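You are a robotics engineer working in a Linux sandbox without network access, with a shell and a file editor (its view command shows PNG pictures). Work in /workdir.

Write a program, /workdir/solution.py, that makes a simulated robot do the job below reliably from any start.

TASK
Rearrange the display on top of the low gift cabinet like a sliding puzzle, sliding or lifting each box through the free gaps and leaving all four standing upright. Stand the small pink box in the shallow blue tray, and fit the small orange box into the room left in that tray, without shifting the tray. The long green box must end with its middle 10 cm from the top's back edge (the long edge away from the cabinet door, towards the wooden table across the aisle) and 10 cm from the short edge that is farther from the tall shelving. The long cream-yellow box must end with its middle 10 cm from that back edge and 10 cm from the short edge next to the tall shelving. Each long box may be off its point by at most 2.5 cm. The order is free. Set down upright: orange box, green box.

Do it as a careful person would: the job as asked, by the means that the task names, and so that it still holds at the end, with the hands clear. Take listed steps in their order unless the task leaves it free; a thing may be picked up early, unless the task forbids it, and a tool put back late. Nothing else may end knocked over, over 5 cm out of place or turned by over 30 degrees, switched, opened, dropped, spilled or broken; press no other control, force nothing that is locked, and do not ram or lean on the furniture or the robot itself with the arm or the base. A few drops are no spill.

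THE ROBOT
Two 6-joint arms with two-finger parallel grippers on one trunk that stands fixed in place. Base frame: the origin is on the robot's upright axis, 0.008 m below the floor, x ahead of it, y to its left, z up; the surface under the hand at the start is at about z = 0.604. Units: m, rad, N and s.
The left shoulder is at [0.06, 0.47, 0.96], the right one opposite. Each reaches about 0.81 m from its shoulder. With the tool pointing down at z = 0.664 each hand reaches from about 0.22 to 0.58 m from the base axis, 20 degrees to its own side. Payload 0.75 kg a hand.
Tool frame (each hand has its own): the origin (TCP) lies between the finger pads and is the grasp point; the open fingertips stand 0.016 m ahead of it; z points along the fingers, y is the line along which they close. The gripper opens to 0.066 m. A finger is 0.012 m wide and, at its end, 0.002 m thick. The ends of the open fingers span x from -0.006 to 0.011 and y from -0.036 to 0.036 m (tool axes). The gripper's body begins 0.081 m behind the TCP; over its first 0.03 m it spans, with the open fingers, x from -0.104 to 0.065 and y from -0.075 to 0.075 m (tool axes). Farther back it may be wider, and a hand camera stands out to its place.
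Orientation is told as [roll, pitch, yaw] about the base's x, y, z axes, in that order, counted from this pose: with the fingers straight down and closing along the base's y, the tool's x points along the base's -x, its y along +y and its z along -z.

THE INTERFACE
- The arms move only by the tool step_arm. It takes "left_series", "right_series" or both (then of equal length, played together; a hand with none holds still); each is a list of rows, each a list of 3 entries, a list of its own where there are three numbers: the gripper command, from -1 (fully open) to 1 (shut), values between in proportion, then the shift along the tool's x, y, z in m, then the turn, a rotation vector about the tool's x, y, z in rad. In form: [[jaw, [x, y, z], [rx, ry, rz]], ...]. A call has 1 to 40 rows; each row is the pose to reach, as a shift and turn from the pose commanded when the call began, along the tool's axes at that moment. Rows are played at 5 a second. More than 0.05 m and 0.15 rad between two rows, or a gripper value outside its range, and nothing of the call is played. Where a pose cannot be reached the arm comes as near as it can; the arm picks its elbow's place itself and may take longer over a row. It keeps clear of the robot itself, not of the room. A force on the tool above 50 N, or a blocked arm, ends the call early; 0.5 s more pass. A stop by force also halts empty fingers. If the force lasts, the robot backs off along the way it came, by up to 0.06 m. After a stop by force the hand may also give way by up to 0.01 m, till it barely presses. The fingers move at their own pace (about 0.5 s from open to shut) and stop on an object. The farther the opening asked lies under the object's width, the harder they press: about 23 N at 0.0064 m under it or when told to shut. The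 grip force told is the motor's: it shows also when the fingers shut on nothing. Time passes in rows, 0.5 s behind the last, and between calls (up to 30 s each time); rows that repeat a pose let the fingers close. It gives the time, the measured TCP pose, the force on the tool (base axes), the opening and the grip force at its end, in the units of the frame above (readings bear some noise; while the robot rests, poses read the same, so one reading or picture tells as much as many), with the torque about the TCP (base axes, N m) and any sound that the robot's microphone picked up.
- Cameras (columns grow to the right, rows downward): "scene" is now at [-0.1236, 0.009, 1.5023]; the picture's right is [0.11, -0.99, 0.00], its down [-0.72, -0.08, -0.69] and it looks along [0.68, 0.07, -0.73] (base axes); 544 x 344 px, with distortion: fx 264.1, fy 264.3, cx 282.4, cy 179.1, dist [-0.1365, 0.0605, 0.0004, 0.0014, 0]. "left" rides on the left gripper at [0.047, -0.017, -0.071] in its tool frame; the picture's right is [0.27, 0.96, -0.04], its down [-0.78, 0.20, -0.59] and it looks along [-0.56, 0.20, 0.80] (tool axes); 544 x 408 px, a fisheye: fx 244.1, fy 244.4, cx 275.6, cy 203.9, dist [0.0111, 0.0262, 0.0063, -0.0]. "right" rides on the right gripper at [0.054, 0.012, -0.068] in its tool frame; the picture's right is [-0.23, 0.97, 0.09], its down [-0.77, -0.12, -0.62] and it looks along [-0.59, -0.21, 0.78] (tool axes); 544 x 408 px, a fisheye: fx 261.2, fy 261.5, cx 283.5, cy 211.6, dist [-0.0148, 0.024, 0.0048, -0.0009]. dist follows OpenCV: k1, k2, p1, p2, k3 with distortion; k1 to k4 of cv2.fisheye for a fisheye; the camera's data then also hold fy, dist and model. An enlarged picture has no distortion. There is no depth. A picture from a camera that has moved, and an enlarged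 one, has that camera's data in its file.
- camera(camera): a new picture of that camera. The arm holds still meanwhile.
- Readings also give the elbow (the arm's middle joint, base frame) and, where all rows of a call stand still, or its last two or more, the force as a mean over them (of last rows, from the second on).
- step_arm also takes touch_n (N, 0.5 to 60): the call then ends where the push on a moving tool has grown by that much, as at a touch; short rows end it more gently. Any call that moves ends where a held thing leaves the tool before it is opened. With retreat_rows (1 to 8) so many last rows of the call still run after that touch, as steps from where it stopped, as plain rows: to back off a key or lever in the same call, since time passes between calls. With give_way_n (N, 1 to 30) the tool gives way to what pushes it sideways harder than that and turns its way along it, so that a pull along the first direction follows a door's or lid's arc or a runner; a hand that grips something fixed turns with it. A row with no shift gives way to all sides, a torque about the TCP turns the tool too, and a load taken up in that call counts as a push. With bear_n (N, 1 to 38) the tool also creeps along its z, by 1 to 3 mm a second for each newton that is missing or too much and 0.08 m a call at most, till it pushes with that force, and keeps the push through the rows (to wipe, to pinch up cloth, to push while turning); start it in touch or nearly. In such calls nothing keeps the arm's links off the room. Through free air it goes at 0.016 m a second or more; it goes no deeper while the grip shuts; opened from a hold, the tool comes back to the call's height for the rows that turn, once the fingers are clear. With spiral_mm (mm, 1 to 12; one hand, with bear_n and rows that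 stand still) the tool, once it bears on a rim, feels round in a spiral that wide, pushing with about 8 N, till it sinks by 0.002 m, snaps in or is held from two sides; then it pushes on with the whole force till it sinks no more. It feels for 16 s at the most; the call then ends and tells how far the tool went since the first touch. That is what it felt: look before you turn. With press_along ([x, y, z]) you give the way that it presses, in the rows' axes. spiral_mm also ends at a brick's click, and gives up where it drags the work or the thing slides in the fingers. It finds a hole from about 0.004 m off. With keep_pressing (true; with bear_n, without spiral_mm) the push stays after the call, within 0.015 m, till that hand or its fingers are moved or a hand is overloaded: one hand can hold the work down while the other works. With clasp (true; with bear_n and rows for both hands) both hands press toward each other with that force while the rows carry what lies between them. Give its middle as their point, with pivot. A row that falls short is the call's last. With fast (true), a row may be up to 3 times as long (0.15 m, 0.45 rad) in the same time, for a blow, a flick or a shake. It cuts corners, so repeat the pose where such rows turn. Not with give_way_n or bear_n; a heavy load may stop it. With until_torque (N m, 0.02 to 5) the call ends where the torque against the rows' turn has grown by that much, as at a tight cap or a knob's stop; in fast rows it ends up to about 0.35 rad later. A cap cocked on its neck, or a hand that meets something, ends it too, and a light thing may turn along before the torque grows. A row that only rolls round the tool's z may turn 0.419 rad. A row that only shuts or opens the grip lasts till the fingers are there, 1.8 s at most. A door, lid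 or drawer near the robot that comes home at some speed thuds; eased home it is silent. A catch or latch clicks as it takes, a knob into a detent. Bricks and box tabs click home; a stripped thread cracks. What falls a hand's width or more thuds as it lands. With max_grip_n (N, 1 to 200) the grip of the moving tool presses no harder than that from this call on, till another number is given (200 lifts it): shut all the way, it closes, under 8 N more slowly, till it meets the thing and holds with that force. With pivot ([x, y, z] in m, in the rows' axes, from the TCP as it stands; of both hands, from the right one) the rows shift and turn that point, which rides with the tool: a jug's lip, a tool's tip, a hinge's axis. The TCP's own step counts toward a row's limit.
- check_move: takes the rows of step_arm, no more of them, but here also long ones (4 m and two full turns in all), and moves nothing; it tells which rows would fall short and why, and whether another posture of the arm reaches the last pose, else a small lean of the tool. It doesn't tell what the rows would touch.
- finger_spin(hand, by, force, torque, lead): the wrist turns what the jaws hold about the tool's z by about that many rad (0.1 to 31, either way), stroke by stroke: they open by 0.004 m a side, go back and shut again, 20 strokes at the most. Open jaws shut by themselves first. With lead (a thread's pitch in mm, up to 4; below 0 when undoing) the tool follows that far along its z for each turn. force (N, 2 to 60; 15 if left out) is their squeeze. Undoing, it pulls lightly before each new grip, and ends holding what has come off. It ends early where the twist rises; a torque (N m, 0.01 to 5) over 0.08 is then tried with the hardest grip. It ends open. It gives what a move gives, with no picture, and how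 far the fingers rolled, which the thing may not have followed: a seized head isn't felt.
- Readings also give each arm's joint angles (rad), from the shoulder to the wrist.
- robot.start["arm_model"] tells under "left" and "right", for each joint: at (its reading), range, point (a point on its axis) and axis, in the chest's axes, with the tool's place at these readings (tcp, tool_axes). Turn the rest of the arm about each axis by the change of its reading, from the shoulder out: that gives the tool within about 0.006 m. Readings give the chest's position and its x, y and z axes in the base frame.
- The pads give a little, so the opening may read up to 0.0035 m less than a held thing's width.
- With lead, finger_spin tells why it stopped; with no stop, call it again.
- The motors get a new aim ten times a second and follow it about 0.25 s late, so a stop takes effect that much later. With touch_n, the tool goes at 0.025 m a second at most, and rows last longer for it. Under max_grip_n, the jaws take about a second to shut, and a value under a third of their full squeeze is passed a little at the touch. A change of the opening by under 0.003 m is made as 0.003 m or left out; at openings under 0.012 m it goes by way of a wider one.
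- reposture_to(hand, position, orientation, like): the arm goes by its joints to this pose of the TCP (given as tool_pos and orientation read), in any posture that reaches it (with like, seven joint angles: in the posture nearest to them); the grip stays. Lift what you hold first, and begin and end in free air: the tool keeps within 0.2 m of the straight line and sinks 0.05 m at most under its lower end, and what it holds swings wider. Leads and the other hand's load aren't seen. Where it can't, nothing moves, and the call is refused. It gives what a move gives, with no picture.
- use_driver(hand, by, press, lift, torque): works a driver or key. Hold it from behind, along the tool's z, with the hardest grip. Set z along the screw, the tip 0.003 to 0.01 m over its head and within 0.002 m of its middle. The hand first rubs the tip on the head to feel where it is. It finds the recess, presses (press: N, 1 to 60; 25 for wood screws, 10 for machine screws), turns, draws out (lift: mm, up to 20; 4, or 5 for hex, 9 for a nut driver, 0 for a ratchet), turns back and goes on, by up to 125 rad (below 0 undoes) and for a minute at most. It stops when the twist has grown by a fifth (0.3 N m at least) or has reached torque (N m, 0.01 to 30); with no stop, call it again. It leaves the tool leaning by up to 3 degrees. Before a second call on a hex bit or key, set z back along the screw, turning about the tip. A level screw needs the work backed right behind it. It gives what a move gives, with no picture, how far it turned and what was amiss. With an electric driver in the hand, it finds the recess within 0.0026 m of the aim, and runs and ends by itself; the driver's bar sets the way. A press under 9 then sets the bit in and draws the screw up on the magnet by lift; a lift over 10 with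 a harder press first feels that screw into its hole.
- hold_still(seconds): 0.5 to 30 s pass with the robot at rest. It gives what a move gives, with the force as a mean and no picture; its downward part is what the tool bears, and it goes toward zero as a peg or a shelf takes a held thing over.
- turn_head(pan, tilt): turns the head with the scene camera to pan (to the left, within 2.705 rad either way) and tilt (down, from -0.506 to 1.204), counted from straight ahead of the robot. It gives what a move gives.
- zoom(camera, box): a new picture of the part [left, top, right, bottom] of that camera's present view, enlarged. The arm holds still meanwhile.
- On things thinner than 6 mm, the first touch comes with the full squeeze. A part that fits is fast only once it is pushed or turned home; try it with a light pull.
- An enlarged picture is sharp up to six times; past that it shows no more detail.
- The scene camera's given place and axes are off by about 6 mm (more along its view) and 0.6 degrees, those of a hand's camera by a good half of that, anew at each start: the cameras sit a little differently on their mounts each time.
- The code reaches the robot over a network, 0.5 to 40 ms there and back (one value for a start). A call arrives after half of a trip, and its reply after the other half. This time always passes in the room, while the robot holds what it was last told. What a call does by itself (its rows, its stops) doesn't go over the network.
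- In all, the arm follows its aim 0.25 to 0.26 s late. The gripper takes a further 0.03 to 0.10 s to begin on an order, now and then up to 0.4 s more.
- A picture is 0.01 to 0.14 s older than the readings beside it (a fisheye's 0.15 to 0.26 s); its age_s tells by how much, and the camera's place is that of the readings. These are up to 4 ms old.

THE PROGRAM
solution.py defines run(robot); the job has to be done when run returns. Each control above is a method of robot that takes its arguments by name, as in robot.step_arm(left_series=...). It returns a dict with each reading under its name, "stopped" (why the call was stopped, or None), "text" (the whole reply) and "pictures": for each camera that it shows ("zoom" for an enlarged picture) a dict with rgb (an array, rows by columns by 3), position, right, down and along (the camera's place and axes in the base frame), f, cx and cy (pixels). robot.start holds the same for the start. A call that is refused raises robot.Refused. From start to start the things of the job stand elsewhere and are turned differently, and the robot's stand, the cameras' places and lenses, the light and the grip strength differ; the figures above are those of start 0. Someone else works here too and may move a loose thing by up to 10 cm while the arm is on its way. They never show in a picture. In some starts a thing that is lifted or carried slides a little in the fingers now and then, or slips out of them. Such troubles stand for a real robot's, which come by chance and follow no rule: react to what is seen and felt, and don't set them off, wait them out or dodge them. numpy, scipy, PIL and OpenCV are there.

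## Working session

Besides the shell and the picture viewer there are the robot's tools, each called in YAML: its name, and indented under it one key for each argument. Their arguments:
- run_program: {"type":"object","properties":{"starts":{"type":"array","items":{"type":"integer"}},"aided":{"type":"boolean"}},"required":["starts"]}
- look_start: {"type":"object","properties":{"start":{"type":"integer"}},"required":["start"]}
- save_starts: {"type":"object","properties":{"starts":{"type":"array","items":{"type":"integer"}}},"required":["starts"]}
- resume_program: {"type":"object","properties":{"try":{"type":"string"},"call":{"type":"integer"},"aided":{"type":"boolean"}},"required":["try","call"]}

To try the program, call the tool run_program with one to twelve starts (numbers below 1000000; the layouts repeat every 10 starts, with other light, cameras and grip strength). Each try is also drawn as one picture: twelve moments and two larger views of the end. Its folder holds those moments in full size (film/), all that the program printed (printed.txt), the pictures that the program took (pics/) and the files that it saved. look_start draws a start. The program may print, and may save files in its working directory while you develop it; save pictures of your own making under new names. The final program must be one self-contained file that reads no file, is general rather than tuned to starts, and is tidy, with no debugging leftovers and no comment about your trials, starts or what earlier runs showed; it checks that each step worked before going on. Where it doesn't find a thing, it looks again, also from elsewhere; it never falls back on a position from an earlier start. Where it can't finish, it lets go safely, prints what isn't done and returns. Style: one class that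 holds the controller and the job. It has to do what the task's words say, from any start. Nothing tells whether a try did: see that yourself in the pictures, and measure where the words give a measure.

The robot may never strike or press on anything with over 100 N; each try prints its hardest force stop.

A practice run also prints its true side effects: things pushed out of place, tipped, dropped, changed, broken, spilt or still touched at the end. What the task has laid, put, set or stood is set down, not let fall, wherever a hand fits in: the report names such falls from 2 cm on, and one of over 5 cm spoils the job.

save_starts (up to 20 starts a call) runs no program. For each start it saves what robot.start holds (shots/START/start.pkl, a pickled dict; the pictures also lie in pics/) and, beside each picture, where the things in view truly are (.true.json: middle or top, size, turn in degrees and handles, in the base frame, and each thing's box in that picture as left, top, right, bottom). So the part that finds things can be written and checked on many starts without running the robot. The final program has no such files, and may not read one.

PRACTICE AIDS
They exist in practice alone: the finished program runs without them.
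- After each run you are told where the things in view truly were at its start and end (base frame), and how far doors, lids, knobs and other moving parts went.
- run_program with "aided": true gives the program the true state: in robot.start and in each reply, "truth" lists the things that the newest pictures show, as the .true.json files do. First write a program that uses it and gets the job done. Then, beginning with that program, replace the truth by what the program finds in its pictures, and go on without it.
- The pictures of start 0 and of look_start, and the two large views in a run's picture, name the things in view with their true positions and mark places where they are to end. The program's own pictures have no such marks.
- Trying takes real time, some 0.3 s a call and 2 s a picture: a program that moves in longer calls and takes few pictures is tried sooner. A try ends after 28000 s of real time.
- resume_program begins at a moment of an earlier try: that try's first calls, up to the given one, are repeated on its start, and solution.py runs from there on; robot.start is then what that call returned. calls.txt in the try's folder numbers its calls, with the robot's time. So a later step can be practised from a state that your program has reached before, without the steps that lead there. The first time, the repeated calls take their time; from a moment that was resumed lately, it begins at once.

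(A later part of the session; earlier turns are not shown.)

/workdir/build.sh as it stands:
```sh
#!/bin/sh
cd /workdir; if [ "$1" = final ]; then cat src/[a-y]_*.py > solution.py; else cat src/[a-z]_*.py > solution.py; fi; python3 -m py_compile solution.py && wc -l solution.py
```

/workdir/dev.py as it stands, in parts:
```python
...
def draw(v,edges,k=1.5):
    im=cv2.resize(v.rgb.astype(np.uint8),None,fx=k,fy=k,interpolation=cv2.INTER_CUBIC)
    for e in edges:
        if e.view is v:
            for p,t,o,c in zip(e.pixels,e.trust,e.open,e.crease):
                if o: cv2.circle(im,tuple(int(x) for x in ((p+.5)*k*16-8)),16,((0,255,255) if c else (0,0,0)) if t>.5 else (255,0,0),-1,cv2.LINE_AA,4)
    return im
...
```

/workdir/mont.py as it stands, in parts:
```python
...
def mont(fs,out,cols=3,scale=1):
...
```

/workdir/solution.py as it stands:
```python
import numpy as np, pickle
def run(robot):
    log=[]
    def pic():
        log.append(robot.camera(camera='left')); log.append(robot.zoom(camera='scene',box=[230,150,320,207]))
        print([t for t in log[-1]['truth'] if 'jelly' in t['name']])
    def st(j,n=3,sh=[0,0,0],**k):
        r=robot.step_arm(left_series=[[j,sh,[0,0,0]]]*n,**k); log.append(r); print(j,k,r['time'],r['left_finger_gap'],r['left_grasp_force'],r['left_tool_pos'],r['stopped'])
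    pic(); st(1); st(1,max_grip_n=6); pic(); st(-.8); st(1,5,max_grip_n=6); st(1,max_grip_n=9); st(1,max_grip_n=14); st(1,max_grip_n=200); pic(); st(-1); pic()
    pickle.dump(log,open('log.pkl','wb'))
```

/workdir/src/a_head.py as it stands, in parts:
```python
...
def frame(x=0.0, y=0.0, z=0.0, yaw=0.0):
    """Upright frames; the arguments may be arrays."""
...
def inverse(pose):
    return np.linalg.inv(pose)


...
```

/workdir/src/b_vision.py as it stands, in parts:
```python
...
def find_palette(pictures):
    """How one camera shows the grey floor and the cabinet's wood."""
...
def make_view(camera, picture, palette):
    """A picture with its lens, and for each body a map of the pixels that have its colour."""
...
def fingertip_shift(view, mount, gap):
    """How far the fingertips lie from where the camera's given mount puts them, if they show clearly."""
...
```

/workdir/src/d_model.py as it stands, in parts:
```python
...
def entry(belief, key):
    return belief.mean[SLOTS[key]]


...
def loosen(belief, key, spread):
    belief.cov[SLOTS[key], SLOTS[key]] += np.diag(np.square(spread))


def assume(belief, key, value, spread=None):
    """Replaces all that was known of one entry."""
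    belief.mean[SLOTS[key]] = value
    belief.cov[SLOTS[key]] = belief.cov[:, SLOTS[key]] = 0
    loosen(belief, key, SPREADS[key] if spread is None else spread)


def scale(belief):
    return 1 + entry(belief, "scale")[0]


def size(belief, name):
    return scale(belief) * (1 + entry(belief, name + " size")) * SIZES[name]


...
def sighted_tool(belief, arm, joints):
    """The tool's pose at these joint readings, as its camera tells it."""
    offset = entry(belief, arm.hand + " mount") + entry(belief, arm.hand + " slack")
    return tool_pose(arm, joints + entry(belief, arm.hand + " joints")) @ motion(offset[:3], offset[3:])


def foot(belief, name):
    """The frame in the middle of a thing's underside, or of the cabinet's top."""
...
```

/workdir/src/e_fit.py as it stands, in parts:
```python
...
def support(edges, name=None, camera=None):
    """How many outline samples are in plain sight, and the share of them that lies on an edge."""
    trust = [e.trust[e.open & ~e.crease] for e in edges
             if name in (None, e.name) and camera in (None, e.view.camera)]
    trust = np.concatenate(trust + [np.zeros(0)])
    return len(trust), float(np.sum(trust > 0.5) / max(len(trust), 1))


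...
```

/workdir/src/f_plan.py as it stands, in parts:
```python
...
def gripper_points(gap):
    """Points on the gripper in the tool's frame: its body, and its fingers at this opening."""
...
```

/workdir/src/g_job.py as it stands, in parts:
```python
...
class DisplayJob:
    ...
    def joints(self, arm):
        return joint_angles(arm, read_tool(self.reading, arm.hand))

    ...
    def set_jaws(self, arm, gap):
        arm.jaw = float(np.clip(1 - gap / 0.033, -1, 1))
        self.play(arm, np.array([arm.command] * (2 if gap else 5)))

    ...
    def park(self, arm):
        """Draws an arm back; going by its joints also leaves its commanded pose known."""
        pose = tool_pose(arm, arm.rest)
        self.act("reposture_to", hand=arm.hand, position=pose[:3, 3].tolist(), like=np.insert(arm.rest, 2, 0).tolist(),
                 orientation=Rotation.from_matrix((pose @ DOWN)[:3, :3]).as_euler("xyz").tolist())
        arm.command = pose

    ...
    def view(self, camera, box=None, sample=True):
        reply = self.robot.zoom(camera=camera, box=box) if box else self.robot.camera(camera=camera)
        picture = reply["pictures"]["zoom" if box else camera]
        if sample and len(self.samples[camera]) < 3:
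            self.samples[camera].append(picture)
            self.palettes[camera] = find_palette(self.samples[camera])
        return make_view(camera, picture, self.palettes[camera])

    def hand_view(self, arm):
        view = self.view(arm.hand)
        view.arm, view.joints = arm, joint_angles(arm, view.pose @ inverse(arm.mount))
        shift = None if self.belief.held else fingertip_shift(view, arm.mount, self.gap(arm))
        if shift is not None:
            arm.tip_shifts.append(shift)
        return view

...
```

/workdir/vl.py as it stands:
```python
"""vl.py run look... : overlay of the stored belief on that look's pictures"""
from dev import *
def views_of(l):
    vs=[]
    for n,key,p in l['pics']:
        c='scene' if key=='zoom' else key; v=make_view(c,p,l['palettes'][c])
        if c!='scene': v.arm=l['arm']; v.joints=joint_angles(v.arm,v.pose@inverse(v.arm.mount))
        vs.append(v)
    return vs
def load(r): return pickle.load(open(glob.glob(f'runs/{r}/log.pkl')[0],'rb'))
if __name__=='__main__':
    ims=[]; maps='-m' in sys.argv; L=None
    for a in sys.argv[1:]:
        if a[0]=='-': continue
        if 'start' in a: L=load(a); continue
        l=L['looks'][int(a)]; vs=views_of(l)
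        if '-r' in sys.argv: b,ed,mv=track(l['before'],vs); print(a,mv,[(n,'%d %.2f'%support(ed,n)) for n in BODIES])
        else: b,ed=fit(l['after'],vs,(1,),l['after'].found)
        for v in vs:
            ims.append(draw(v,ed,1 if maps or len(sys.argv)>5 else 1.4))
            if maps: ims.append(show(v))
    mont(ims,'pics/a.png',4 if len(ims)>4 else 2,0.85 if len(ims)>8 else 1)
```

View /workdir/pics/a.png

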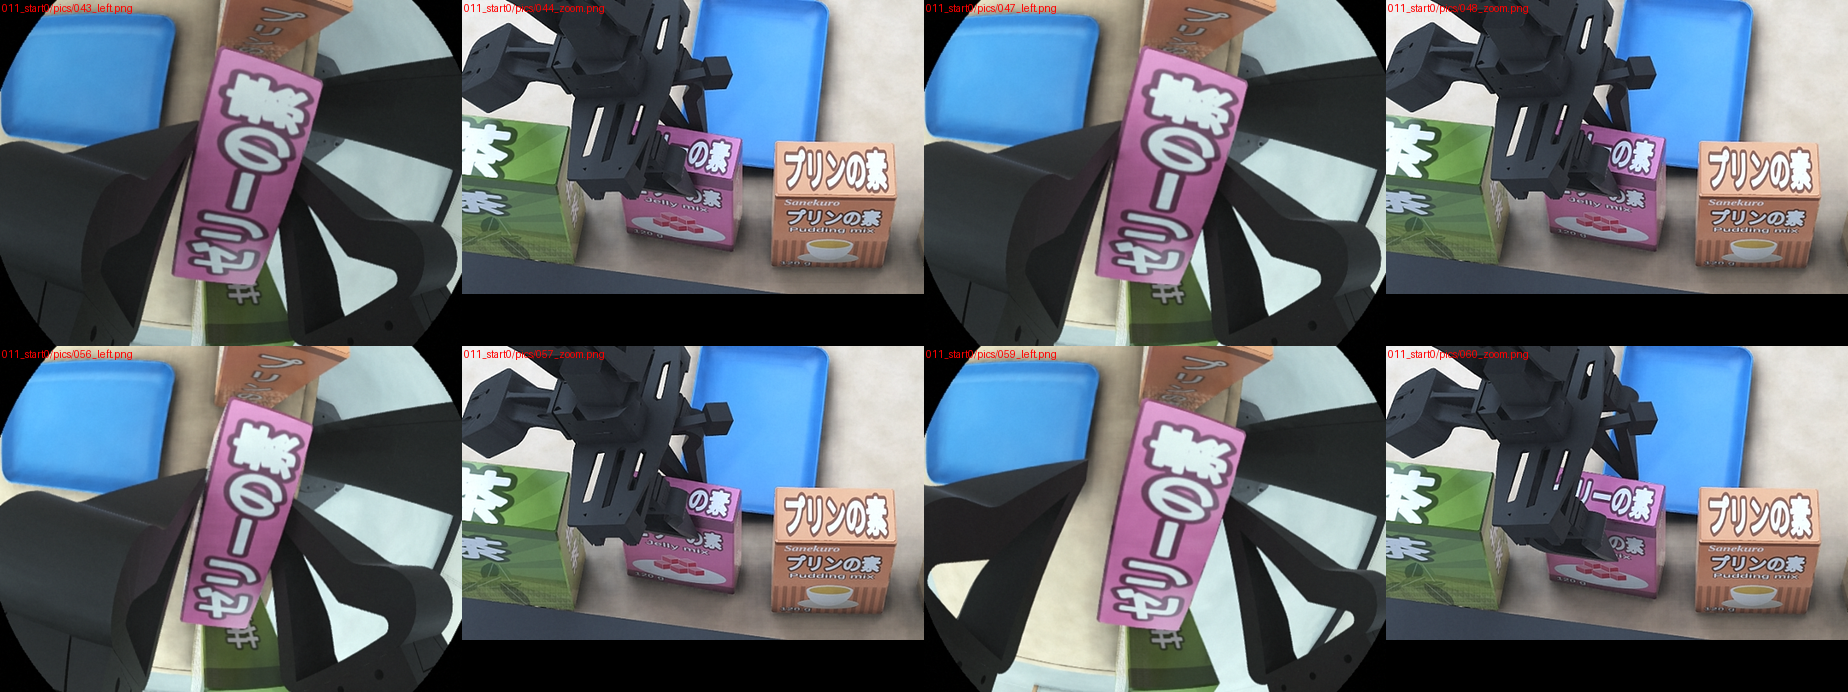

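```bash
cd /workdir && cat > t4.py <<'E'
from vl import *
L=load('010_start0'); l=L['looks'][3]; G=load('011_start0'); arm=l['arm']; ims=[]
print(size(l['after'],'pink')*1e3, entry(l['after'],'left mount')*1e3)
S=L['start']; print('start tip',fingertip_shift(make_view('left',S['pictures']['left'],l['palettes']['left']),arm.mount,.066)*1e3)
v=views_of(l)[1]; print((inverse(sighted_tool(l['after'],arm,v.joints))@foot(l['after'],'pink')@frame(z=.088))[:3,3]*1e3)
gap=.0347
for i,r in enumerate(G):
    gap=r.get('left_finger_gap',gap)
    if 'left' in r['pictures']:
        l['pics']=[(0,'zoom',G[i+1]['pictures']['zoom']),(0,'left',r['pictures']['left'])]; vs=views_of(l)
        import copy; b=copy.deepcopy(l['after']); loosen(b,'pink size',[0,.2,0]); loosen(b,'pink',[.003,.003,0,.05,0,0]); assume(b,'left slack',0)
        b,ed=fit(b,vs,(20,12,7,4,2,1),b.found)
        print(gap*1e3,size(b,'pink')*1e3,support(ed,'pink'),(inverse(sighted_tool(b,arm,vs[1].joints))@foot(b,'pink')@frame(z=.088))[:3,3]*1e3); ims.append(draw(vs[1],ed,1))
mont(ims,'pics/a.png',2)
E
python3 t4.py
```

```text
[ 81.5  43.  105.6] [-1.2  0.5  5.8  1.8 -0.3  0.7]
start tip [ 3.4 -2.7 -7.1]
[ 0.7  0.6 -7. ]
34.7 [ 81.1  34.  105.8] (161, 0.8260869565217391) [ 0.4 -2.5 -5.9]
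35.0 [ 81.2  34.5 105.9] (162, 0.7901234567901234) [ 0.4 -2.5 -5.7]
28.1 [ 81.1  26.5 105.9] (168, 0.6726190476190477) [-0.1 -2.  -4.9]
65.69999999999999 [ 81.2  34.5 105.9] (184, 0.8586956521739131) [-1.3 -1.9 -4.9]
```

View /workdir/pics/a.png

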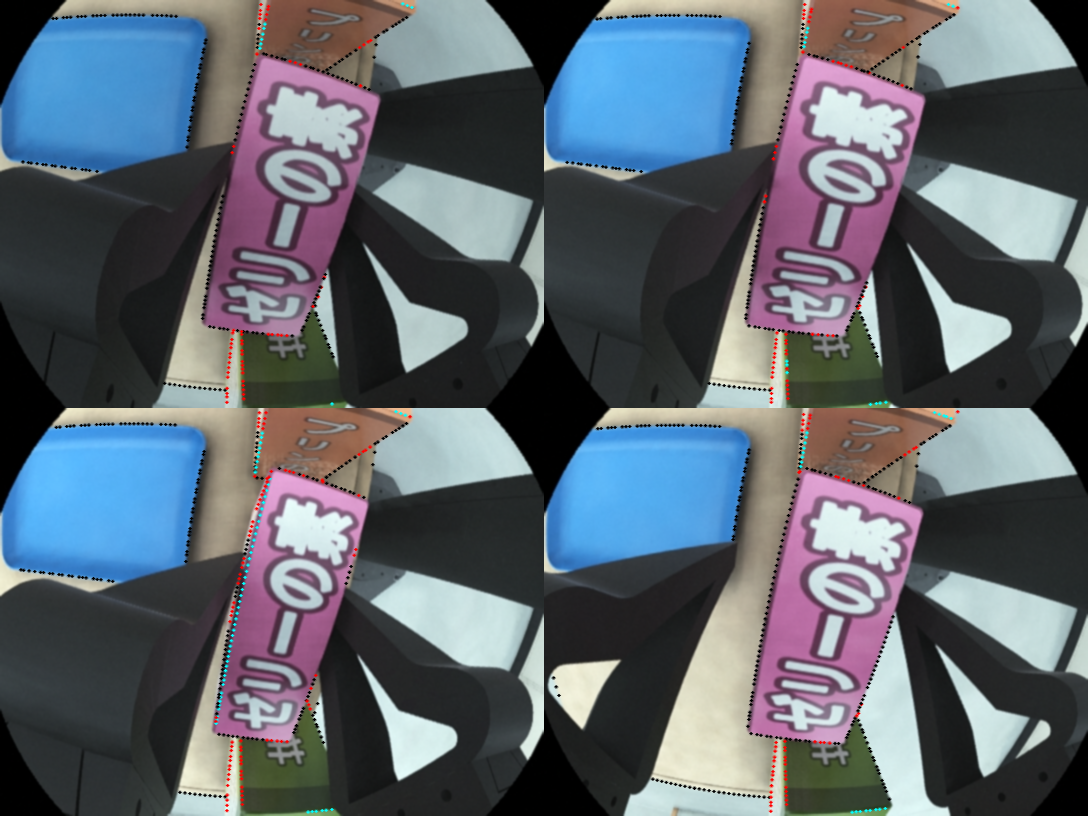

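```bash
cd /workdir && cat > ed.py <<'E'
def sub(f,*pairs):
    import glob
    p=glob.glob(f'/workdir/src/{f}_*.py')[0]; s=open(p).read()
    for a,b in zip(pairs[::2],pairs[1::2]):
        assert s.count(a)==1,(s.count(a),a)
        s=s.replace(a,b)
    open(p,'w').write(s)
E
python3 - <<'E'
from ed import sub
sub('d','''    return scale(belief) * (1 + entry(belief, name + " size")) * SIZES[name]
''','''    nominal = scale(belief) * np.array(SIZES[name])
    if is_held(belief, name):
        # A carton gives in the grip.
        nominal[1] = belief.held.gap
    return nominal * (1 + entry(belief, name + " size"))
''','''def size(''','''def is_held(belief, name):
    return belief.held is not None and belief.held.name == name


def size(''','''    if held and held.name == name:''','''    if is_held(belief, name):''')
sub('f','(belief.held and belief.held.name == name)','is_held(belief, name)','gripper_points(size(belief, name)[1] + 0.008)','gripper_points(scale(belief) * SIZES[name][1] + 0.008)')
sub('g','GRIP_FORCE = 14.0','GRIP_FORCE = 8.0',
'''            self.belief.held.joints = self.joints(self.belief.held.arm)
''','''            held = self.belief.held
            held.joints, held.gap = self.joints(held.arm), self.gap(held.arm)
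''','joints=self.joints(arm), grip=grip)','joints=self.joints(arm), grip=grip, gap=width, width=width)',
'-0.008 < self.gap(held.arm) - size(self.belief, held.name)[1] < 0.005','0.6 < held.gap / held.width < 1.1',
'''        self.belief.held = None
        self.set_jaws(held.arm, size(self.belief, held.name)[1] + 0.013)''','''        loosen(self.belief, held.name + " size", (0, 0.04, 0))
        self.belief.held = None
        self.set_jaws(held.arm, held.width + 0.012)''',
'''            self.park(arm)
        for turn''','''            self.hand_view(arm)
            self.park(arm)
            self.hand_view(arm)
        for turn''','view = self.view(arm.hand)','view = self.view(arm.hand, sample=arm is self.active)',
'self.palettes = {}','self.palettes = {camera: find_palette(pictures) for camera, pictures in self.samples.items()}',
'sample="scene" not in self.palettes','sample=self.zoom_box is None')
sub('z','(self.gap(b.held.arm) - size(b, b.held.name)[1])','(b.held.gap - b.held.width)','traceback.print_exc(); print(traceback.format_exc())','print(traceback.format_exc()[-600:])')
E
./build.sh
```

```text
1134 solution.py
```

run_program:
  starts: [0,3,4,7]
  aided: true

```text
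start 0: the program ran to its end; ended at 239 s after 161 calls; force stops 0; side effects: none; picture: runs/012_start0/film.png
truly, at the start (base frame, m): jelly mix box middle [0.332, 0.121, 0.657], turned -93.0 degrees; coin dish middle [0.464, 0.086, 0.611], turned -179.0 degrees; pudding mix box middle [0.334, 0.014, 0.657], turned -83.0 degrees; butter biscuits box middle [0.348, -0.137, 0.662], turned -72.0 degrees; gift cabinet top top [0.43, 0.094, 0.604], turned -89.0 degrees; matcha wafers box middle [0.31, 0.278, 0.662], turned -89.0 degrees
truly, at the end (base frame, m): jelly mix box middle [0.503, 0.085, 0.661], turned -89.0 degrees; coin dish middle [0.464, 0.086, 0.611], turned -179.0 degrees; pudding mix box middle [0.427, 0.083, 0.661], turned -89.0 degrees; butter biscuits box middle [0.489, -0.091, 0.662], turned -89.0 degrees; gift cabinet top top [0.43, 0.094, 0.604], turned -89.0 degrees; matcha wafers box middle [0.48, 0.281, 0.662], turned -89.0 degrees
truly, parts that move: gift cabinet door turns from 0 (shut) to 105 (open) degrees: 0 at the start, 0 to 0 on the way, 0 at the end
1.  -1.   4.6] F [4.8, 4.9, -8.0]
      drive #139 r 1  err [-0.6 -1.6 -1.3] dq [-0.3 -2.7  0.5 10.2 -4.1 -2.2] F [-1.4, -2.0, -5.7]
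      drive #140 r 1  err [ 1.5  0.5 -1.2] dq [ 0.8 -3.6  1.5  0.1  8.8  1.4] F [4.1, 5.6, -8.9]
      drive #141 r 1  err [-0.9 -0.8 -1.3] dq [ 0.1 -3.2  0.7  0.5 -3.2 -0.5] F [7.9, 6.9, -10.3]
      jaws #142 0.0 -> 47.5, 6.8 N
      drive #143 r 3  err [-3.  -3.  -6.3] dq [ -0.4 -12.2  -5.2  -0.4   4.7   5.5] F [9.4, 9.8, -16.1]
  look25 #145 t212 cpu2.1 cab 95/98 tra 58/46 pin 72/47 ora 61/60 gre 77/77 cre 59/130  hand 61/163 slack [-0.  -0.2 -0.  -1.3  0.7  0.5] HELD [-1.5 -0.4] depth 20.0 lean -9.7 side 0.9 twist -0.2 gap 0.9 
STEP cream right held lean -10 grasp [-1.5 -0.4 94.8] goal [492.6 -90.3 605.7] 91 vias 0 cost 1.13
      drive #146 r 12  err [-3.3 -4.  -8.1] dq [  1.2 -10.1  -8.4   1.7   0.9   4. ] F [-18.1, -15.5, 4.4]
  look26 #148 t217 cpu1.5 cab 92/77 tra 60/41 pin 76/47 ora 57/57 gre 75/92 cre 65/138  hand 56/144 slack [-0.1 -0.1  0.1 -1.5  0.4  0.3] HELD [-2.6 -0.2] depth 15.2 lean -10.1 side 0.6 twist -0.2 gap 0.6 
STEP cream right held lean -10 grasp [-2.6 -0.2 99.7] goal [492.1 -90.5 605.6] 91 vias 0 cost 0.91
      drive #149 r 2  err [-0.3 -0.6 -1.7] dq [-0.6 -2.2 -1.4  3.2  2.5 -7.5] F [-17.1, -13.6, 4.0]
      drive #150 r 1  err [-0.4  0.5  0.2] dq [-0.1 -2.5  6.  -3.  -7.6  5.4] F [-1.8, -2.3, -9.2]
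  look27 #152 t221 cpu2.0 cab 94/78 tra 56/41 pin 77/48 ora 54/59 gre 74/90 cre 67/137  hand 59/145 slack [-0.1 -0.  -0.1 -1.1  0.6 -0.1] HELD [-2.4 -0.2] depth 14.8 lean -10.2 side 0.4 twist -0.2 gap 0.6 
      drive #153 r 1  err [-1.6 -1.2 -2.5] dq [ 0.3 -4.1 -0.5 -0.8 -3.9  2.9] F [0.1, 0.0, 1.6]
      drive #154 r 1  err [-0.3 -0.4 -0.3] dq [ 0.  -2.4  4.2  1.6 -6.6 -3.5] F [-3.4, -2.1, -9.3]
      drive #155 r 1 DOWN err [1.8 0.3 2.9] dq [ 0.6  6.2 -2.5  2.6  4.5 -3.8] F [-16.1, -13.9, 7.2]
      jaws #156 58.6 -> 58.4, 0.0 N
      drive #157 r 10  err [1.3 1.  4. ] dq [-0.3  5.2  3.3  1.2  0.6 -5.1] F [0.6, 0.4, -9.1]
  look28 #159 t230 cpu2.1 cab 98/136 tra 61/63 pin 88/68 ora 40/85 gre 82/109 cre 67/149  hand 71/290 slack [-0.3 -0.   0.2 -0.4 -0.5 -0.3] 
      drive #160 r 27  err [-0.5 -0.4  2.8] dq [-0.  10.  -0.4 -0.2  2.8  1.2] F [10.5, 7.6, 4.1]
  look29 #161 t239 cpu0.9 cab 100/62 tra 67/37 pin 87/31 ora 63/47 gre 80/71 cre 67/73  
Not done: []
END real 521 cpu 74 tips [(6, array([ 3.6, -2.8, -7.9]), array([ 2.7, -2.4, -5.5])), (3, array([ 1.1, -3.2,  1.6]), array([-1.3,  1.7,  2.1]))]

start 3: the program ran to its end; ended at 184 s after 139 calls; force stops 0; side effects: none; picture: runs/012_start3/film.png
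truly, at the start (base frame, m): jelly mix box middle [0.393, -0.013, 0.629], turned -89.0 degrees; coin dish middle [0.511, -0.061, 0.584], turned 165.0 degrees; pudding mix box middle [0.346, -0.124, 0.629], turned 56.0 degrees; butter biscuits box middle [0.44, -0.254, 0.634], turned -91.0 degrees; gift cabinet top top [0.472, -0.033, 0.578], turned -90.0 degrees; matcha wafers box middle [0.409, 0.185, 0.634], turned -84.0 degrees
truly, at the end (base frame, m): jelly mix box middle [0.473, -0.048, 0.633], turned -105.0 degrees; coin dish middle [0.511, -0.06, 0.584], turned 165.0 degrees; pudding mix box middle [0.346, -0.124, 0.629], turned 56.0 degrees; butter biscuits box middle [0.522, -0.218, 0.634], turned -90.0 degrees; gift cabinet top top [0.472, -0.033, 0.578], turned -90.0 degrees; matcha wafers box middle [0.524, 0.145, 0.634], turned -90.0 degrees
truly, parts that move: gift cabinet door turns from 0 (shut) to 105 (open) degrees: 0 at the start, 0 to 0 on the way, 0 at the end
look19 #120 t162 cpu1.4 cab 91/97 tra 100/56 pin 90/142 ora 97/69 gre 91/107 cre 62/37  hand 89/250 slack [ 0.3 -0.1 -0.4 -0.5  1.8  0.1] HELD [-22.7   0. ] depth 10.8 lean -28.4 side 0.4 twist -0.1 gap -6.2 MOVED ['cream']
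STEP pink right held lean -28 grasp [-22.7   0.   92.5] goal [544.9 -60.5 578.8] 75 vias 0 cost 9.98
      drive #121 r 12  err [-0.7 -1.4 -4.2] dq [ 1.  -9.8  6.8  4.2 -5.7 -3.5] F [-21.9, -13.5, 7.2]
  look20 #123 t167 cpu0.4 cab 97/92 tra 93/82 pin 95/119 ora 100/50 gre 97/84 cre 80/111  hand 95/213 slack [-0.5  0.1 -0.  -1.8 -1.7  0.3] HELD [-23.6   0. ] depth 11.8 lean -29.2 side 0.4 twist -0.1 gap -6.2 
STEP pink right held lean -29 grasp [-23.6   0.   91.4] goal [477.3 -42.9 578.8] 75 vias 0 cost 10.50
      drive #124 r 6  err [-1.1 -1.7 -2.5] dq [ 1.  -3.8  0.3  6.4 -5.1 -8. ] F [17.4, 13.2, -14.0]
  look21 #126 t170 cpu1.0 cab 87/119 tra 95/106 pin 93/140 ora 96/61 gre 81/99 cre 69/93  hand 82/301 slack [ 0.1 -0.1  0.1  0.6  1.4 -0.1] HELD [-23.2  -0. ] depth 11.9 lean -29.2 side 0.5 twist -0.1 gap -6.2 
STEP pink right held lean -29 grasp [-23.2  -0.   91.4] goal [477.1 -42.8 578.8] 75 vias 0 cost 10.46
      drive #127 r 2  err [-1.  -1.1 -1.5] dq [ 1.3 -1.9 -1.5 -3.1 -3.2  3.3] F [-13.2, -10.8, 8.8]
      drive #128 r 1  err [-0.1  0.1 -0.3] dq [ 0.7 -1.   0.4 -6.  -1.   6.3] F [6.1, 4.3, -11.0]
  look22 #130 t173 cpu1.0 cab 91/115 tra 96/114 pin 91/131 ora 96/61 gre 79/105 cre 63/90  hand 82/307 slack [ 0.8 -0.2  0.3  0.8  4.4 -0.5] HELD [-23.4   0. ] depth 12.2 lean -29.2 side 0.4 twist -0.1 gap -6.2 
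      drive #131 r 1  err [ 0.9 -0.   0.8] dq [ 1.2  1.5 -0.6 -2.9  1.6  4.8] F [-14.7, -12.9, 9.0]
      drive #132 r 1  err [ 0.9 -0.   0.8] dq [ 1.2  1.5 -0.6 -2.9  1.6  4.8] F [-6.7, -6.4, 4.9]
      drive #133 r 1  err [0.8 0.1 0.8] dq [ 0.8  2.3 -3.4 -7.8  5.7  7.4] F [-2.0, -1.5, 3.2]
      drive #134 r 1  err [ 0.2 -0.6 -1.1] dq [ 0.7 -2.5  2.1  4.6 -1.4 -6.2] F [-15.0, -12.7, 8.8]
      drive #135 r 1 DOWN err [0.4 1.  2.2] dq [ -1.9   3.9   1.2   9.2  -1.5 -14.6] F [-12.4, -12.4, 10.8]
      jaws #136 53.5 -> 53.3, 0.1 N
      drive #137 r 10  err [-0.1 -0.   2.4] dq [ 0.4  3.5  3.2  2.8 -9.2  2. ] F [5.0, 4.3, -9.1]
  look23 #139 t184 cpu0.9 cab 97/132 tra 94/70 pin 90/92 ora 100/50 gre 82/126 cre 72/77  hand 86/201 slack [-0.3  0.2 -0.1 -1.7 -2.2 -1.4] 
Not done: ['orange']
END real 394 cpu 33 tips [(3, array([-2.2, -1.4, -2.8]), array([ 1.5, -0.3, -2.4])), (8, array([0.8, 1.7, 3.3]), array([-0.7,  1.4,  3.2]))]

start 4: the program ran to its end; ended at 214 s after 158 calls; force stops 0; side effects: none; picture: runs/012_start4/film.png
truly, at the start (base frame, m): jelly mix box middle [0.614, 0.416, 0.695], turned 118.0 degrees; coin dish middle [0.497, 0.449, 0.645], turned 78.0 degrees; pudding mix box middle [0.638, 0.537, 0.695], turned -16.0 degrees; butter biscuits box middle [0.543, 0.649, 0.7], turned 82.0 degrees; gift cabinet top top [0.514, 0.454, 0.638], turned 86.0 degrees; matcha wafers box middle [0.545, 0.242, 0.7], turned 78.0 degrees
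truly, at the end (base frame, m): jelly mix box middle [0.49, 0.41, 0.699], turned 168.0 degrees; coin dish middle [0.497, 0.45, 0.645], turned 78.0 degrees; pudding mix box middle [0.506, 0.489, 0.699], turned -12.0 degrees; butter biscuits box middle [0.466, 0.668, 0.7], turned 86.0 degrees; matcha wafers box middle [0.434, 0.25, 0.7], turned 86.0 degrees
truly, parts that move: gift cabinet door turns from 0 (shut) to 105 (open) degrees: 0 at the start, 0 to 0 on the way, 0 at the end
   drive #135 l 1  err [ 1.1 -0.4 -1. ] dq [-1.  -4.8  6.1  2.4  0.4  2.4] F [9.9, -3.1, -8.1]
      drive #136 l 1  err [ 2.4 -0.2  1.3] dq [-1.   0.3  4.6 -1.9  3.1  2.7] F [18.7, -8.1, -9.8]
      drive #137 l 1  err [0.2 0.3 0.4] dq [-0.4  1.1 -0.7 -1.   0.4 -2.3] F [12.9, -6.0, -2.0]
  look26 #139 t184 cpu1.0 cab 98/99 tra 30/23 pin 76/59 ora 79/39 gre 81/138 cre 76/38  hand 85/176 slack [ 0.1 -0.2  0.1  1.1  0.8 -0.1] 
      drive #140 l 1  err [0.1 0.  0.5] dq [ 0.2  0.9  0.  -0.8 -0.7 -2. ] F [-11.5, 5.6, 4.0]
      jaws #141 0.0 -> 48.4, 5.3 N
      drive #142 l 3  err [-2.5  1.4 -7.2] dq [ -1.4 -14.1   1.    2.6  -2.7  -2.4] F [11.8, -5.6, -13.0]
  look27 #144 t190 cpu2.1 cab 90/97 tra 43/23 pin 76/50 ora 62/51 gre 86/132 cre 68/41  hand 79/171 slack [ 0.1 -0.1 -0.   0.3  0.3 -0.7] HELD [-0.1 -0.7] depth 16.5 lean -0.1 side 0.3 twist 0.0 gap -3.7 
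STEP green left held lean -0 grasp [ -0.1  -0.7 108.6] goal [437.3 251.  638.3] 86 vias 0 cost 0.74
      drive #145 l 9  err [-0.5 -0.7 -0.6] dq [ 1.4 -2.7  2.5  1.7 -3.   0.3] F [16.4, -9.2, -10.9]
  look28 #147 t195 cpu2.0 cab 100/72 tra 29/17 pin 56/44 ora 53/49 gre 78/128 cre 82/57  hand 71/128 slack [ 0.1  0.1 -0.  -0.4 -1.  -0.2] HELD [ 0.1 -0.7] depth 16.8 lean -0.0 side 0.3 twist 0.1 gap -3.7 
STEP green left held lean -0 grasp [  0.1  -0.7 108.4] goal [437.3 251.  638.3] 86 vias 0 cost 0.60
      drive #148 l 2  err [ 0.1  0.2 -1.1] dq [ 0.5 -1.8 -1.5 -2.9  4.8  0.9] F [3.1, -2.3, 4.1]
  look29 #150 t198 cpu2.0 cab 97/79 tra 29/17 pin 65/49 ora 52/48 gre 80/120 cre 78/52  hand 69/134 slack [ 0.1  0.2  0.1 -0.6  0.1  0.1] HELD [-0.3 -0.8] depth 16.6 lean -0.1 side 0.1 twist 0.1 gap -3.7 
      drive #151 l 1  err [-0.1 -0.1  0.3] dq [-1.1  1.1 -0.8  4.3  0.2 -7.1] F [-3.4, 3.7, 3.2]
      drive #152 l 1 DOWN err [-0.3 -0.1  1.7] dq [-0.6  5.5 -3.3  3.5  0.1 -5.3] F [-6.1, 5.2, 7.5]
      jaws #153 63.0 -> 63.1, 0.0 N
      drive #154 l 10  err [-0.5  0.5  2.4] dq [ -0.3  14.7 -14.9  -0.4  15.4   2.3] F [-1.7, 0.8, -10.7]
  look30 #156 t207 cpu1.0 cab 99/144 tra 38/31 pin 76/80 ora 83/55 gre 78/173 cre 80/88  hand 84/302 slack [ 0.1  0.  -0.2 -0.  -1.5 -0.6] 
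      drive #157 l 28  err [-2.7  0.4  2.1] dq [-0.4 14.  -5.6 -3.  -0.   6.6] F [12.7, 0.6, 3.2]
  look31 #158 t214 cpu0.7 cab 100/74 tra 33/18 pin 65/35 ora 77/31 gre 76/65 cre 81/55  
Not done: []
END real 458 cpu 50 tips [(13, array([-0.7, -0.6, -3.9]), array([-1.2,  0.3,  0.3])), (1, array([ 2.4,  5.6, -1.4]), array([-0., -0., -0.]))]

start 7: the program ran to its end; ended at 148 s after 106 calls; force stops 0; side effects: the hand isn't clear of pudding box; picture: runs/012_start7/film.png
truly, at the start (base frame, m): jelly mix box middle [0.376, 0.211, 0.654], turned -102.0 degrees; coin dish middle [0.57, 0.153, 0.607], turned -79.0 degrees; pudding mix box middle [0.373, 0.108, 0.654], turned -74.0 degrees; butter biscuits box middle [0.472, -0.048, 0.659], turned -86.0 degrees; gift cabinet top top [0.472, 0.12, 0.6], turned -87.0 degrees; matcha wafers box middle [0.446, 0.35, 0.659], turned -87.0 degrees
truly, at the end (base frame, m): jelly mix box middle [0.565, 0.194, 0.658], turned -169.0 degrees; coin dish middle [0.57, 0.153, 0.607], turned -79.0 degrees; pudding mix box middle [0.373, 0.108, 0.654], turned -74.0 degrees; butter biscuits box middle [0.472, -0.048, 0.659], turned -86.0 degrees; gift cabinet top top [0.472, 0.12, 0.6], turned -87.0 degrees; matcha wafers box middle [0.519, 0.316, 0.659], turned -147.0 degrees; tea bags box middle [0.436, 0.163, 0.366], turned -70.0 degrees; tea bags box middle [0.445, -0.015, 0.366], turned -85.0 degrees; gift cabinet door middle [0.306, 0.111, 0.303], turned to 0.0 degrees (shut 0.0, open 105.0); tea bags box middle [0.426, 0.314, 0.366], turned -109.0 degrees
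truly, parts that move: gift cabinet door turns from 0 (shut) to 105 (open) degrees: 0 at the start, 0 to 0 on the way, 0 at the end
 #88 l 1  err [-1.8  0.6 -1.5] dq [ 0.9 -2.2 -0.4  0.1 -5.8  4. ] F [13.1, -7.4, -6.0]
      drive #89 l 1  err [-1.5  1.4 -1.5] dq [-0.3 -1.4 -2.1 -1.  -4.4 -4.2] F [8.1, -5.4, -10.2]
      drive #90 l 1 DOWN err [ 2.9 -1.1  2.5] dq [-1.2  0.6  7.4  0.8  1.2 -1. ] F [-16.5, 9.3, 9.0]
      jaws #91 55.2 -> 55.5, 0.1 N
      drive #92 l 10  err [ 1.5 -1.6  4.7] dq [-0.1  3.1 10.1  4.2 -6.6 -3.9] F [-0.5, -0.6, -8.8]
  look16 #94 t130 cpu1.5 cab 97/124 tra 78/82 pin 100/101 ora 93/49 gre 53/139 cre 65/75  hand 71/202 slack [-0.3 -0.3  0.4 -0.4  0.4 -0.7] 
STEP orange left free lean 20 grasp [-20.    0.   98.9] goal [575.  128.1 606.1] 11 vias 2 cost 4.59
      drive #95 l 16  err [ 0.8  0.2 -1.3] dq [-2.6  0.8 -4.9  2.3  8.6 -2.2] F [-13.5, 19.3, 0.9]
  look17 #97 t136 cpu2.1 cab 100/133 tra 72/48 pin 88/94 ora 97/104 gre 50/102 cre 72/142  hand 79/299 slack [ 0.1 -0.1 -0.2  1.3  0.5  0.1] 
STEP orange left free lean 20 grasp [-20.    0.   98.9] goal [575.  128.  605.8] 11 vias 2 cost 4.45
      jaws #98 58.8 -> 58.5, 0.1 N
      drive #99 l 6  err [-0.9 -0.9 -1.7] dq [ 0.5 -8.3 10.   5.1 -6.3 -2.4] F [-6.4, 9.1, 4.8]
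      drive #100 l 1  err [ 1.  -0.9  0.4] dq [ 0.4  2.8 -2.9 -2.8  8.5  1.1] F [10.2, -14.0, -8.1]
      drive #101 l 1  err [ 0.8 -0.2  0.3] dq [-1.1  3.6 -5.1 -0.3  8.1 -2.4] F [-8.1, 10.7, 2.4]
  look18 #103 t144 cpu1.4 cab 100/110 tra 75/54 pin 79/86 ora 97/128 gre 51/70 cre 57/127  hand 77/324 slack [ 0.1 -0.2 -0.1  1.3  0.7 -0.3] 
      drive #104 l 5  err [-0.2  0.1  0.8] dq [ 0.   4.4 -6.1  0.6  3.7  0.3] F [-11.7, 16.2, 6.6]
  look19 #106 t148 cpu2.4 cab 100/100 tra 72/48 pin 76/63 ora 93/160 gre 59/54 cre 46/97  hand 78/293 slack [-0.1 -0.3  0.1  0.5 -0.7  0.4] MOVED ['pink']
Trouble: something was moved
olution.py", line 1123, in step
    super().step(m)
    ~~~~~~~~~~~~^^^
  File "solution.py", line 1030, in step
    self.pick(move)
    ~~~~~~~~~^^^^^^
  File "solution.py", line 969, in pick
    raise RuntimeError("something was moved")
RuntimeError: something was moved

During handling of the above exception, another exception occurred:

Traceback (most recent call last):
  File "solution.py", line 1129, in run
    job.run()
    ~~~~~~~^^
  File "solution.py", line 1057, in run
    self.recover()
    ~~~~~~~~~~~~^^
  File "solution.py", line 1037, in recover
    raise SystemExit
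SystemExit

END real 326 cpu 44 tips [(9, array([ 1.4, -4.8, -4.3]), array([ 0.8, -4.8, -0.5])), (1, array([ 4.3,  0.6, -5.1]), array([-0., -0., -0.]))]
```

```bash
cd /workdir && for s in 0 3 4 7; do echo == $s; grep -E "clutter|MOVED|TEXT" runs/012_start$s/printed.txt | cut -c1-110,160-; done; grep -E "STEP|look" runs/012_start3/printed.txt | sed 's/slack[^]]*]//' | cut -c1-200; python3 vl.py 012_start3 0 1 19 012_start7 19 012_start4 29 012_start0 28
```

```text
== 0
clutter 3.14 0.019
clutter 0 0.481
== 3
clutter 3.14 0.56
clutter 0 0.006
  look19 #120 t162 cpu1.4 cab 91/97 tra 100/56 pin 90/142 ora 97/69 gre 91/107 cre 62/37  hand 89/250 slack [ depth 10.8 lean -28.4 side 0.4 twist -0.1 gap -6.2 MOVED ['cream']
== 4
clutter 3.14 0.111
clutter 0 0.001
== 7
clutter 3.14 0.435
clutter 0 0.021
  look19 #106 t148 cpu2.4 cab 100/100 tra 72/48 pin 76/63 ora 93/160 gre 59/54 cre 46/97  hand 78/293 slack [-
  look0 #21 t18 cpu0.5 cab 97/83 tra 100/41 pin 96/51 ora 100/49 gre 98/77 cre 74/74  
STEP green left free lean 20 grasp [ 0.   0.  93.3] goal [525.  147.5 574.3] 90 vias 0 cost 5.77
  look1 #24 t29 cpu1.0 cab 99/120 tra 100/39 pin 97/68 ora 95/48 gre 91/173 cre 73/75  hand 91/161  
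STEP green left free lean 20 grasp [ 0.   0.  93.6] goal [525.  148.4 577.1] 90 vias 0 cost 5.48
  look2 #31 t38 cpu1.0 cab 100/111 tra 100/39 pin 98/59 ora 100/49 gre 88/189 cre 74/75  hand 88/171  
  look3 #36 t43 cpu1.0 cab 100/102 tra 100/39 pin 98/50 ora 100/49 gre 88/169 cre 72/75  hand 86/137  
  look4 #42 t51 cpu0.9 cab 100/109 tra 100/39 pin 100/50 ora 100/49 gre 85/151 cre 72/75  hand 84/125  HELD [ 0.3 -0.4] depth 17.5 lean 19.3 side -0.1 twist -0.0 gap -4.2 
STEP green left held lean 19 grasp [ 0.3 -0.4 94.4] goal [525.6 149.3 577.4] 90 vias 0 cost 5.23
  look5 #45 t55 cpu1.0 cab 98/108 tra 100/40 pin 100/86 ora 100/49 gre 86/150 cre 73/73  hand 87/156  HELD [ 0.6 -0.3] depth 17.6 lean 19.4 side -0.0 twist -0.0 gap -4.2 
STEP green left held lean 19 grasp [ 0.6 -0.3 94.5] goal [525.7 149.1 577.1] 90 vias 0 cost 5.07
  look6 #51 t61 cpu1.0 cab 100/107 tra 100/43 pin 98/84 ora 100/49 gre 86/147 cre 72/74  hand 88/154  HELD [ 0.3 -0.4] depth 17.7 lean 19.3 side 0.0 twist -0.1 gap -4.2 
  look7 #57 t68 cpu0.9 cab 99/124 tra 100/69 pin 94/99 ora 100/60 gre 89/159 cre 70/74  hand 91/220  
STEP pink right free lean -30 grasp [-20.    0.   94.7] goal [543.3 -65.6 579.6] 75 vias 0 cost 5.29
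  look8 #62 t86 cpu0.9 cab 98/129 tra 100/65 pin 98/90 ora 100/49 gre 92/132 cre 72/74  hand 96/199  
STEP cream right free lean 0 grasp [ 0.   0.  93.1] goal [ 526.7 -213.6  576.3] 90 vias 0 cost 5.58
  look9 #65 t96 cpu1.1 cab 99/129 tra 100/41 pin 94/50 ora 100/58 gre 94/72 cre 72/160  hand 83/146  
STEP cream right free lean 0 grasp [ 0.   0.  93.2] goal [ 527.  -213.1  576.2] 90 vias 0 cost 5.55
  look10 #72 t105 cpu0.9 cab 97/117 tra 100/41 pin 98/50 ora 95/61 gre 95/72 cre 72/164  hand 83/156  
  look11 #78 t111 cpu1.0 cab 91/105 tra 100/41 pin 94/50 ora 94/58 gre 95/72 cre 54/154  hand 55/135  
  look12 #84 t118 cpu0.3 cab 92/108 tra 100/41 pin 95/49 ora 100/52 gre 97/72 cre 62/148  hand 62/124  HELD [ 1.  -0.1] depth 18.3 lean -0.0 side 0.2 twist 0.3 gap 0.0 
STEP cream right held lean -0 grasp [ 1.  -0.1 93.6] goal [ 528.  -211.8  576. ] 90 vias 0 cost 5.55
  look13 #87 t121 cpu0.4 cab 92/102 tra 100/41 pin 95/49 ora 100/90 gre 95/72 cre 65/146  hand 72/151  HELD [ 1. -0.] depth 18.4 lean 0.1 side 0.3 twist 0.2 gap 0.0 
STEP cream right held lean 0 grasp [ 1.  -0.  93.4] goal [ 527.9 -211.7  576. ] 90 vias 0 cost 5.45
  look14 #93 t126 cpu0.3 cab 91/103 tra 100/41 pin 95/49 ora 100/85 gre 97/72 cre 65/147  hand 71/148  HELD [ 0.8 -0.4] depth 18.0 lean 0.3 side 0.3 twist 0.1 gap 0.0 
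  look15 #101 t135 cpu0.4 cab 98/120 tra 100/41 pin 95/49 ora 97/99 gre 97/72 cre 76/164  hand 88/188  
STEP pink right free lean -30 grasp [-20.    0.   94.8] goal [545.1 -60.9 578.8] 75 vias 0 cost 10.53
  look16 #104 t144 cpu0.8 cab 98/123 tra 100/64 pin 100/92 ora 100/50 gre 96/129 cre 72/62  hand 98/194  
STEP pink right free lean -30 grasp [-20.    0.   94.8] goal [544.8 -60.7 578.7] 75 vias 0 cost 9.91
  look17 #109 t149 cpu1.0 cab 98/120 tra 100/63 pin 100/120 ora 100/50 gre 96/128 cre 61/54  hand 98/241  
  look18 #115 t155 cpu1.0 cab 92/96 tra 100/59 pin 90/157 ora 97/85 gre 95/112 cre 59/37  hand 91/285  
  look19 #120 t162 cpu1.4 cab 91/97 tra 100/56 pin 90/142 ora 97/69 gre 91/107 cre 62/37  hand 89/250  HELD [-22.7   0. ] depth 10.8 lean -28.4 side 0.4 twist -0.1 gap -6.2 MOVED ['cream']
STEP pink right held lean -28 grasp [-22.7   0.   92.5] goal [544.9 -60.5 578.8] 75 vias 0 cost 9.98
  look20 #123 t167 cpu0.4 cab 97/92 tra 93/82 pin 95/119 ora 100/50 gre 97/84 cre 80/111  hand 95/213  HELD [-23.6   0. ] depth 11.8 lean -29.2 side 0.4 twist -0.1 gap -6.2 
STEP pink right held lean -29 grasp [-23.6   0.   91.4] goal [477.3 -42.9 578.8] 75 vias 0 cost 10.50
  look21 #126 t170 cpu1.0 cab 87/119 tra 95/106 pin 93/140 ora 96/61 gre 81/99 cre 69/93  hand 82/301  HELD [-23.2  -0. ] depth 11.9 lean -29.2 side 0.5 twist -0.1 gap -6.2 
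STEP pink right held lean -29 grasp [-23.2  -0.   91.4] goal [477.1 -42.8 578.8] 75 vias 0 cost 10.46
  look22 #130 t173 cpu1.0 cab 91/115 tra 96/114 pin 91/131 ora 96/61 gre 79/105 cre 63/90  hand 82/307  HELD [-23.4   0. ] depth 12.2 lean -29.2 side 0.4 twist -0.1 gap -6.2 
  look23 #139 t184 cpu0.9 cab 97/132 tra 94/70 pin 90/92 ora 100/50 gre 82/126 cre 72/77  hand 86/201  
```

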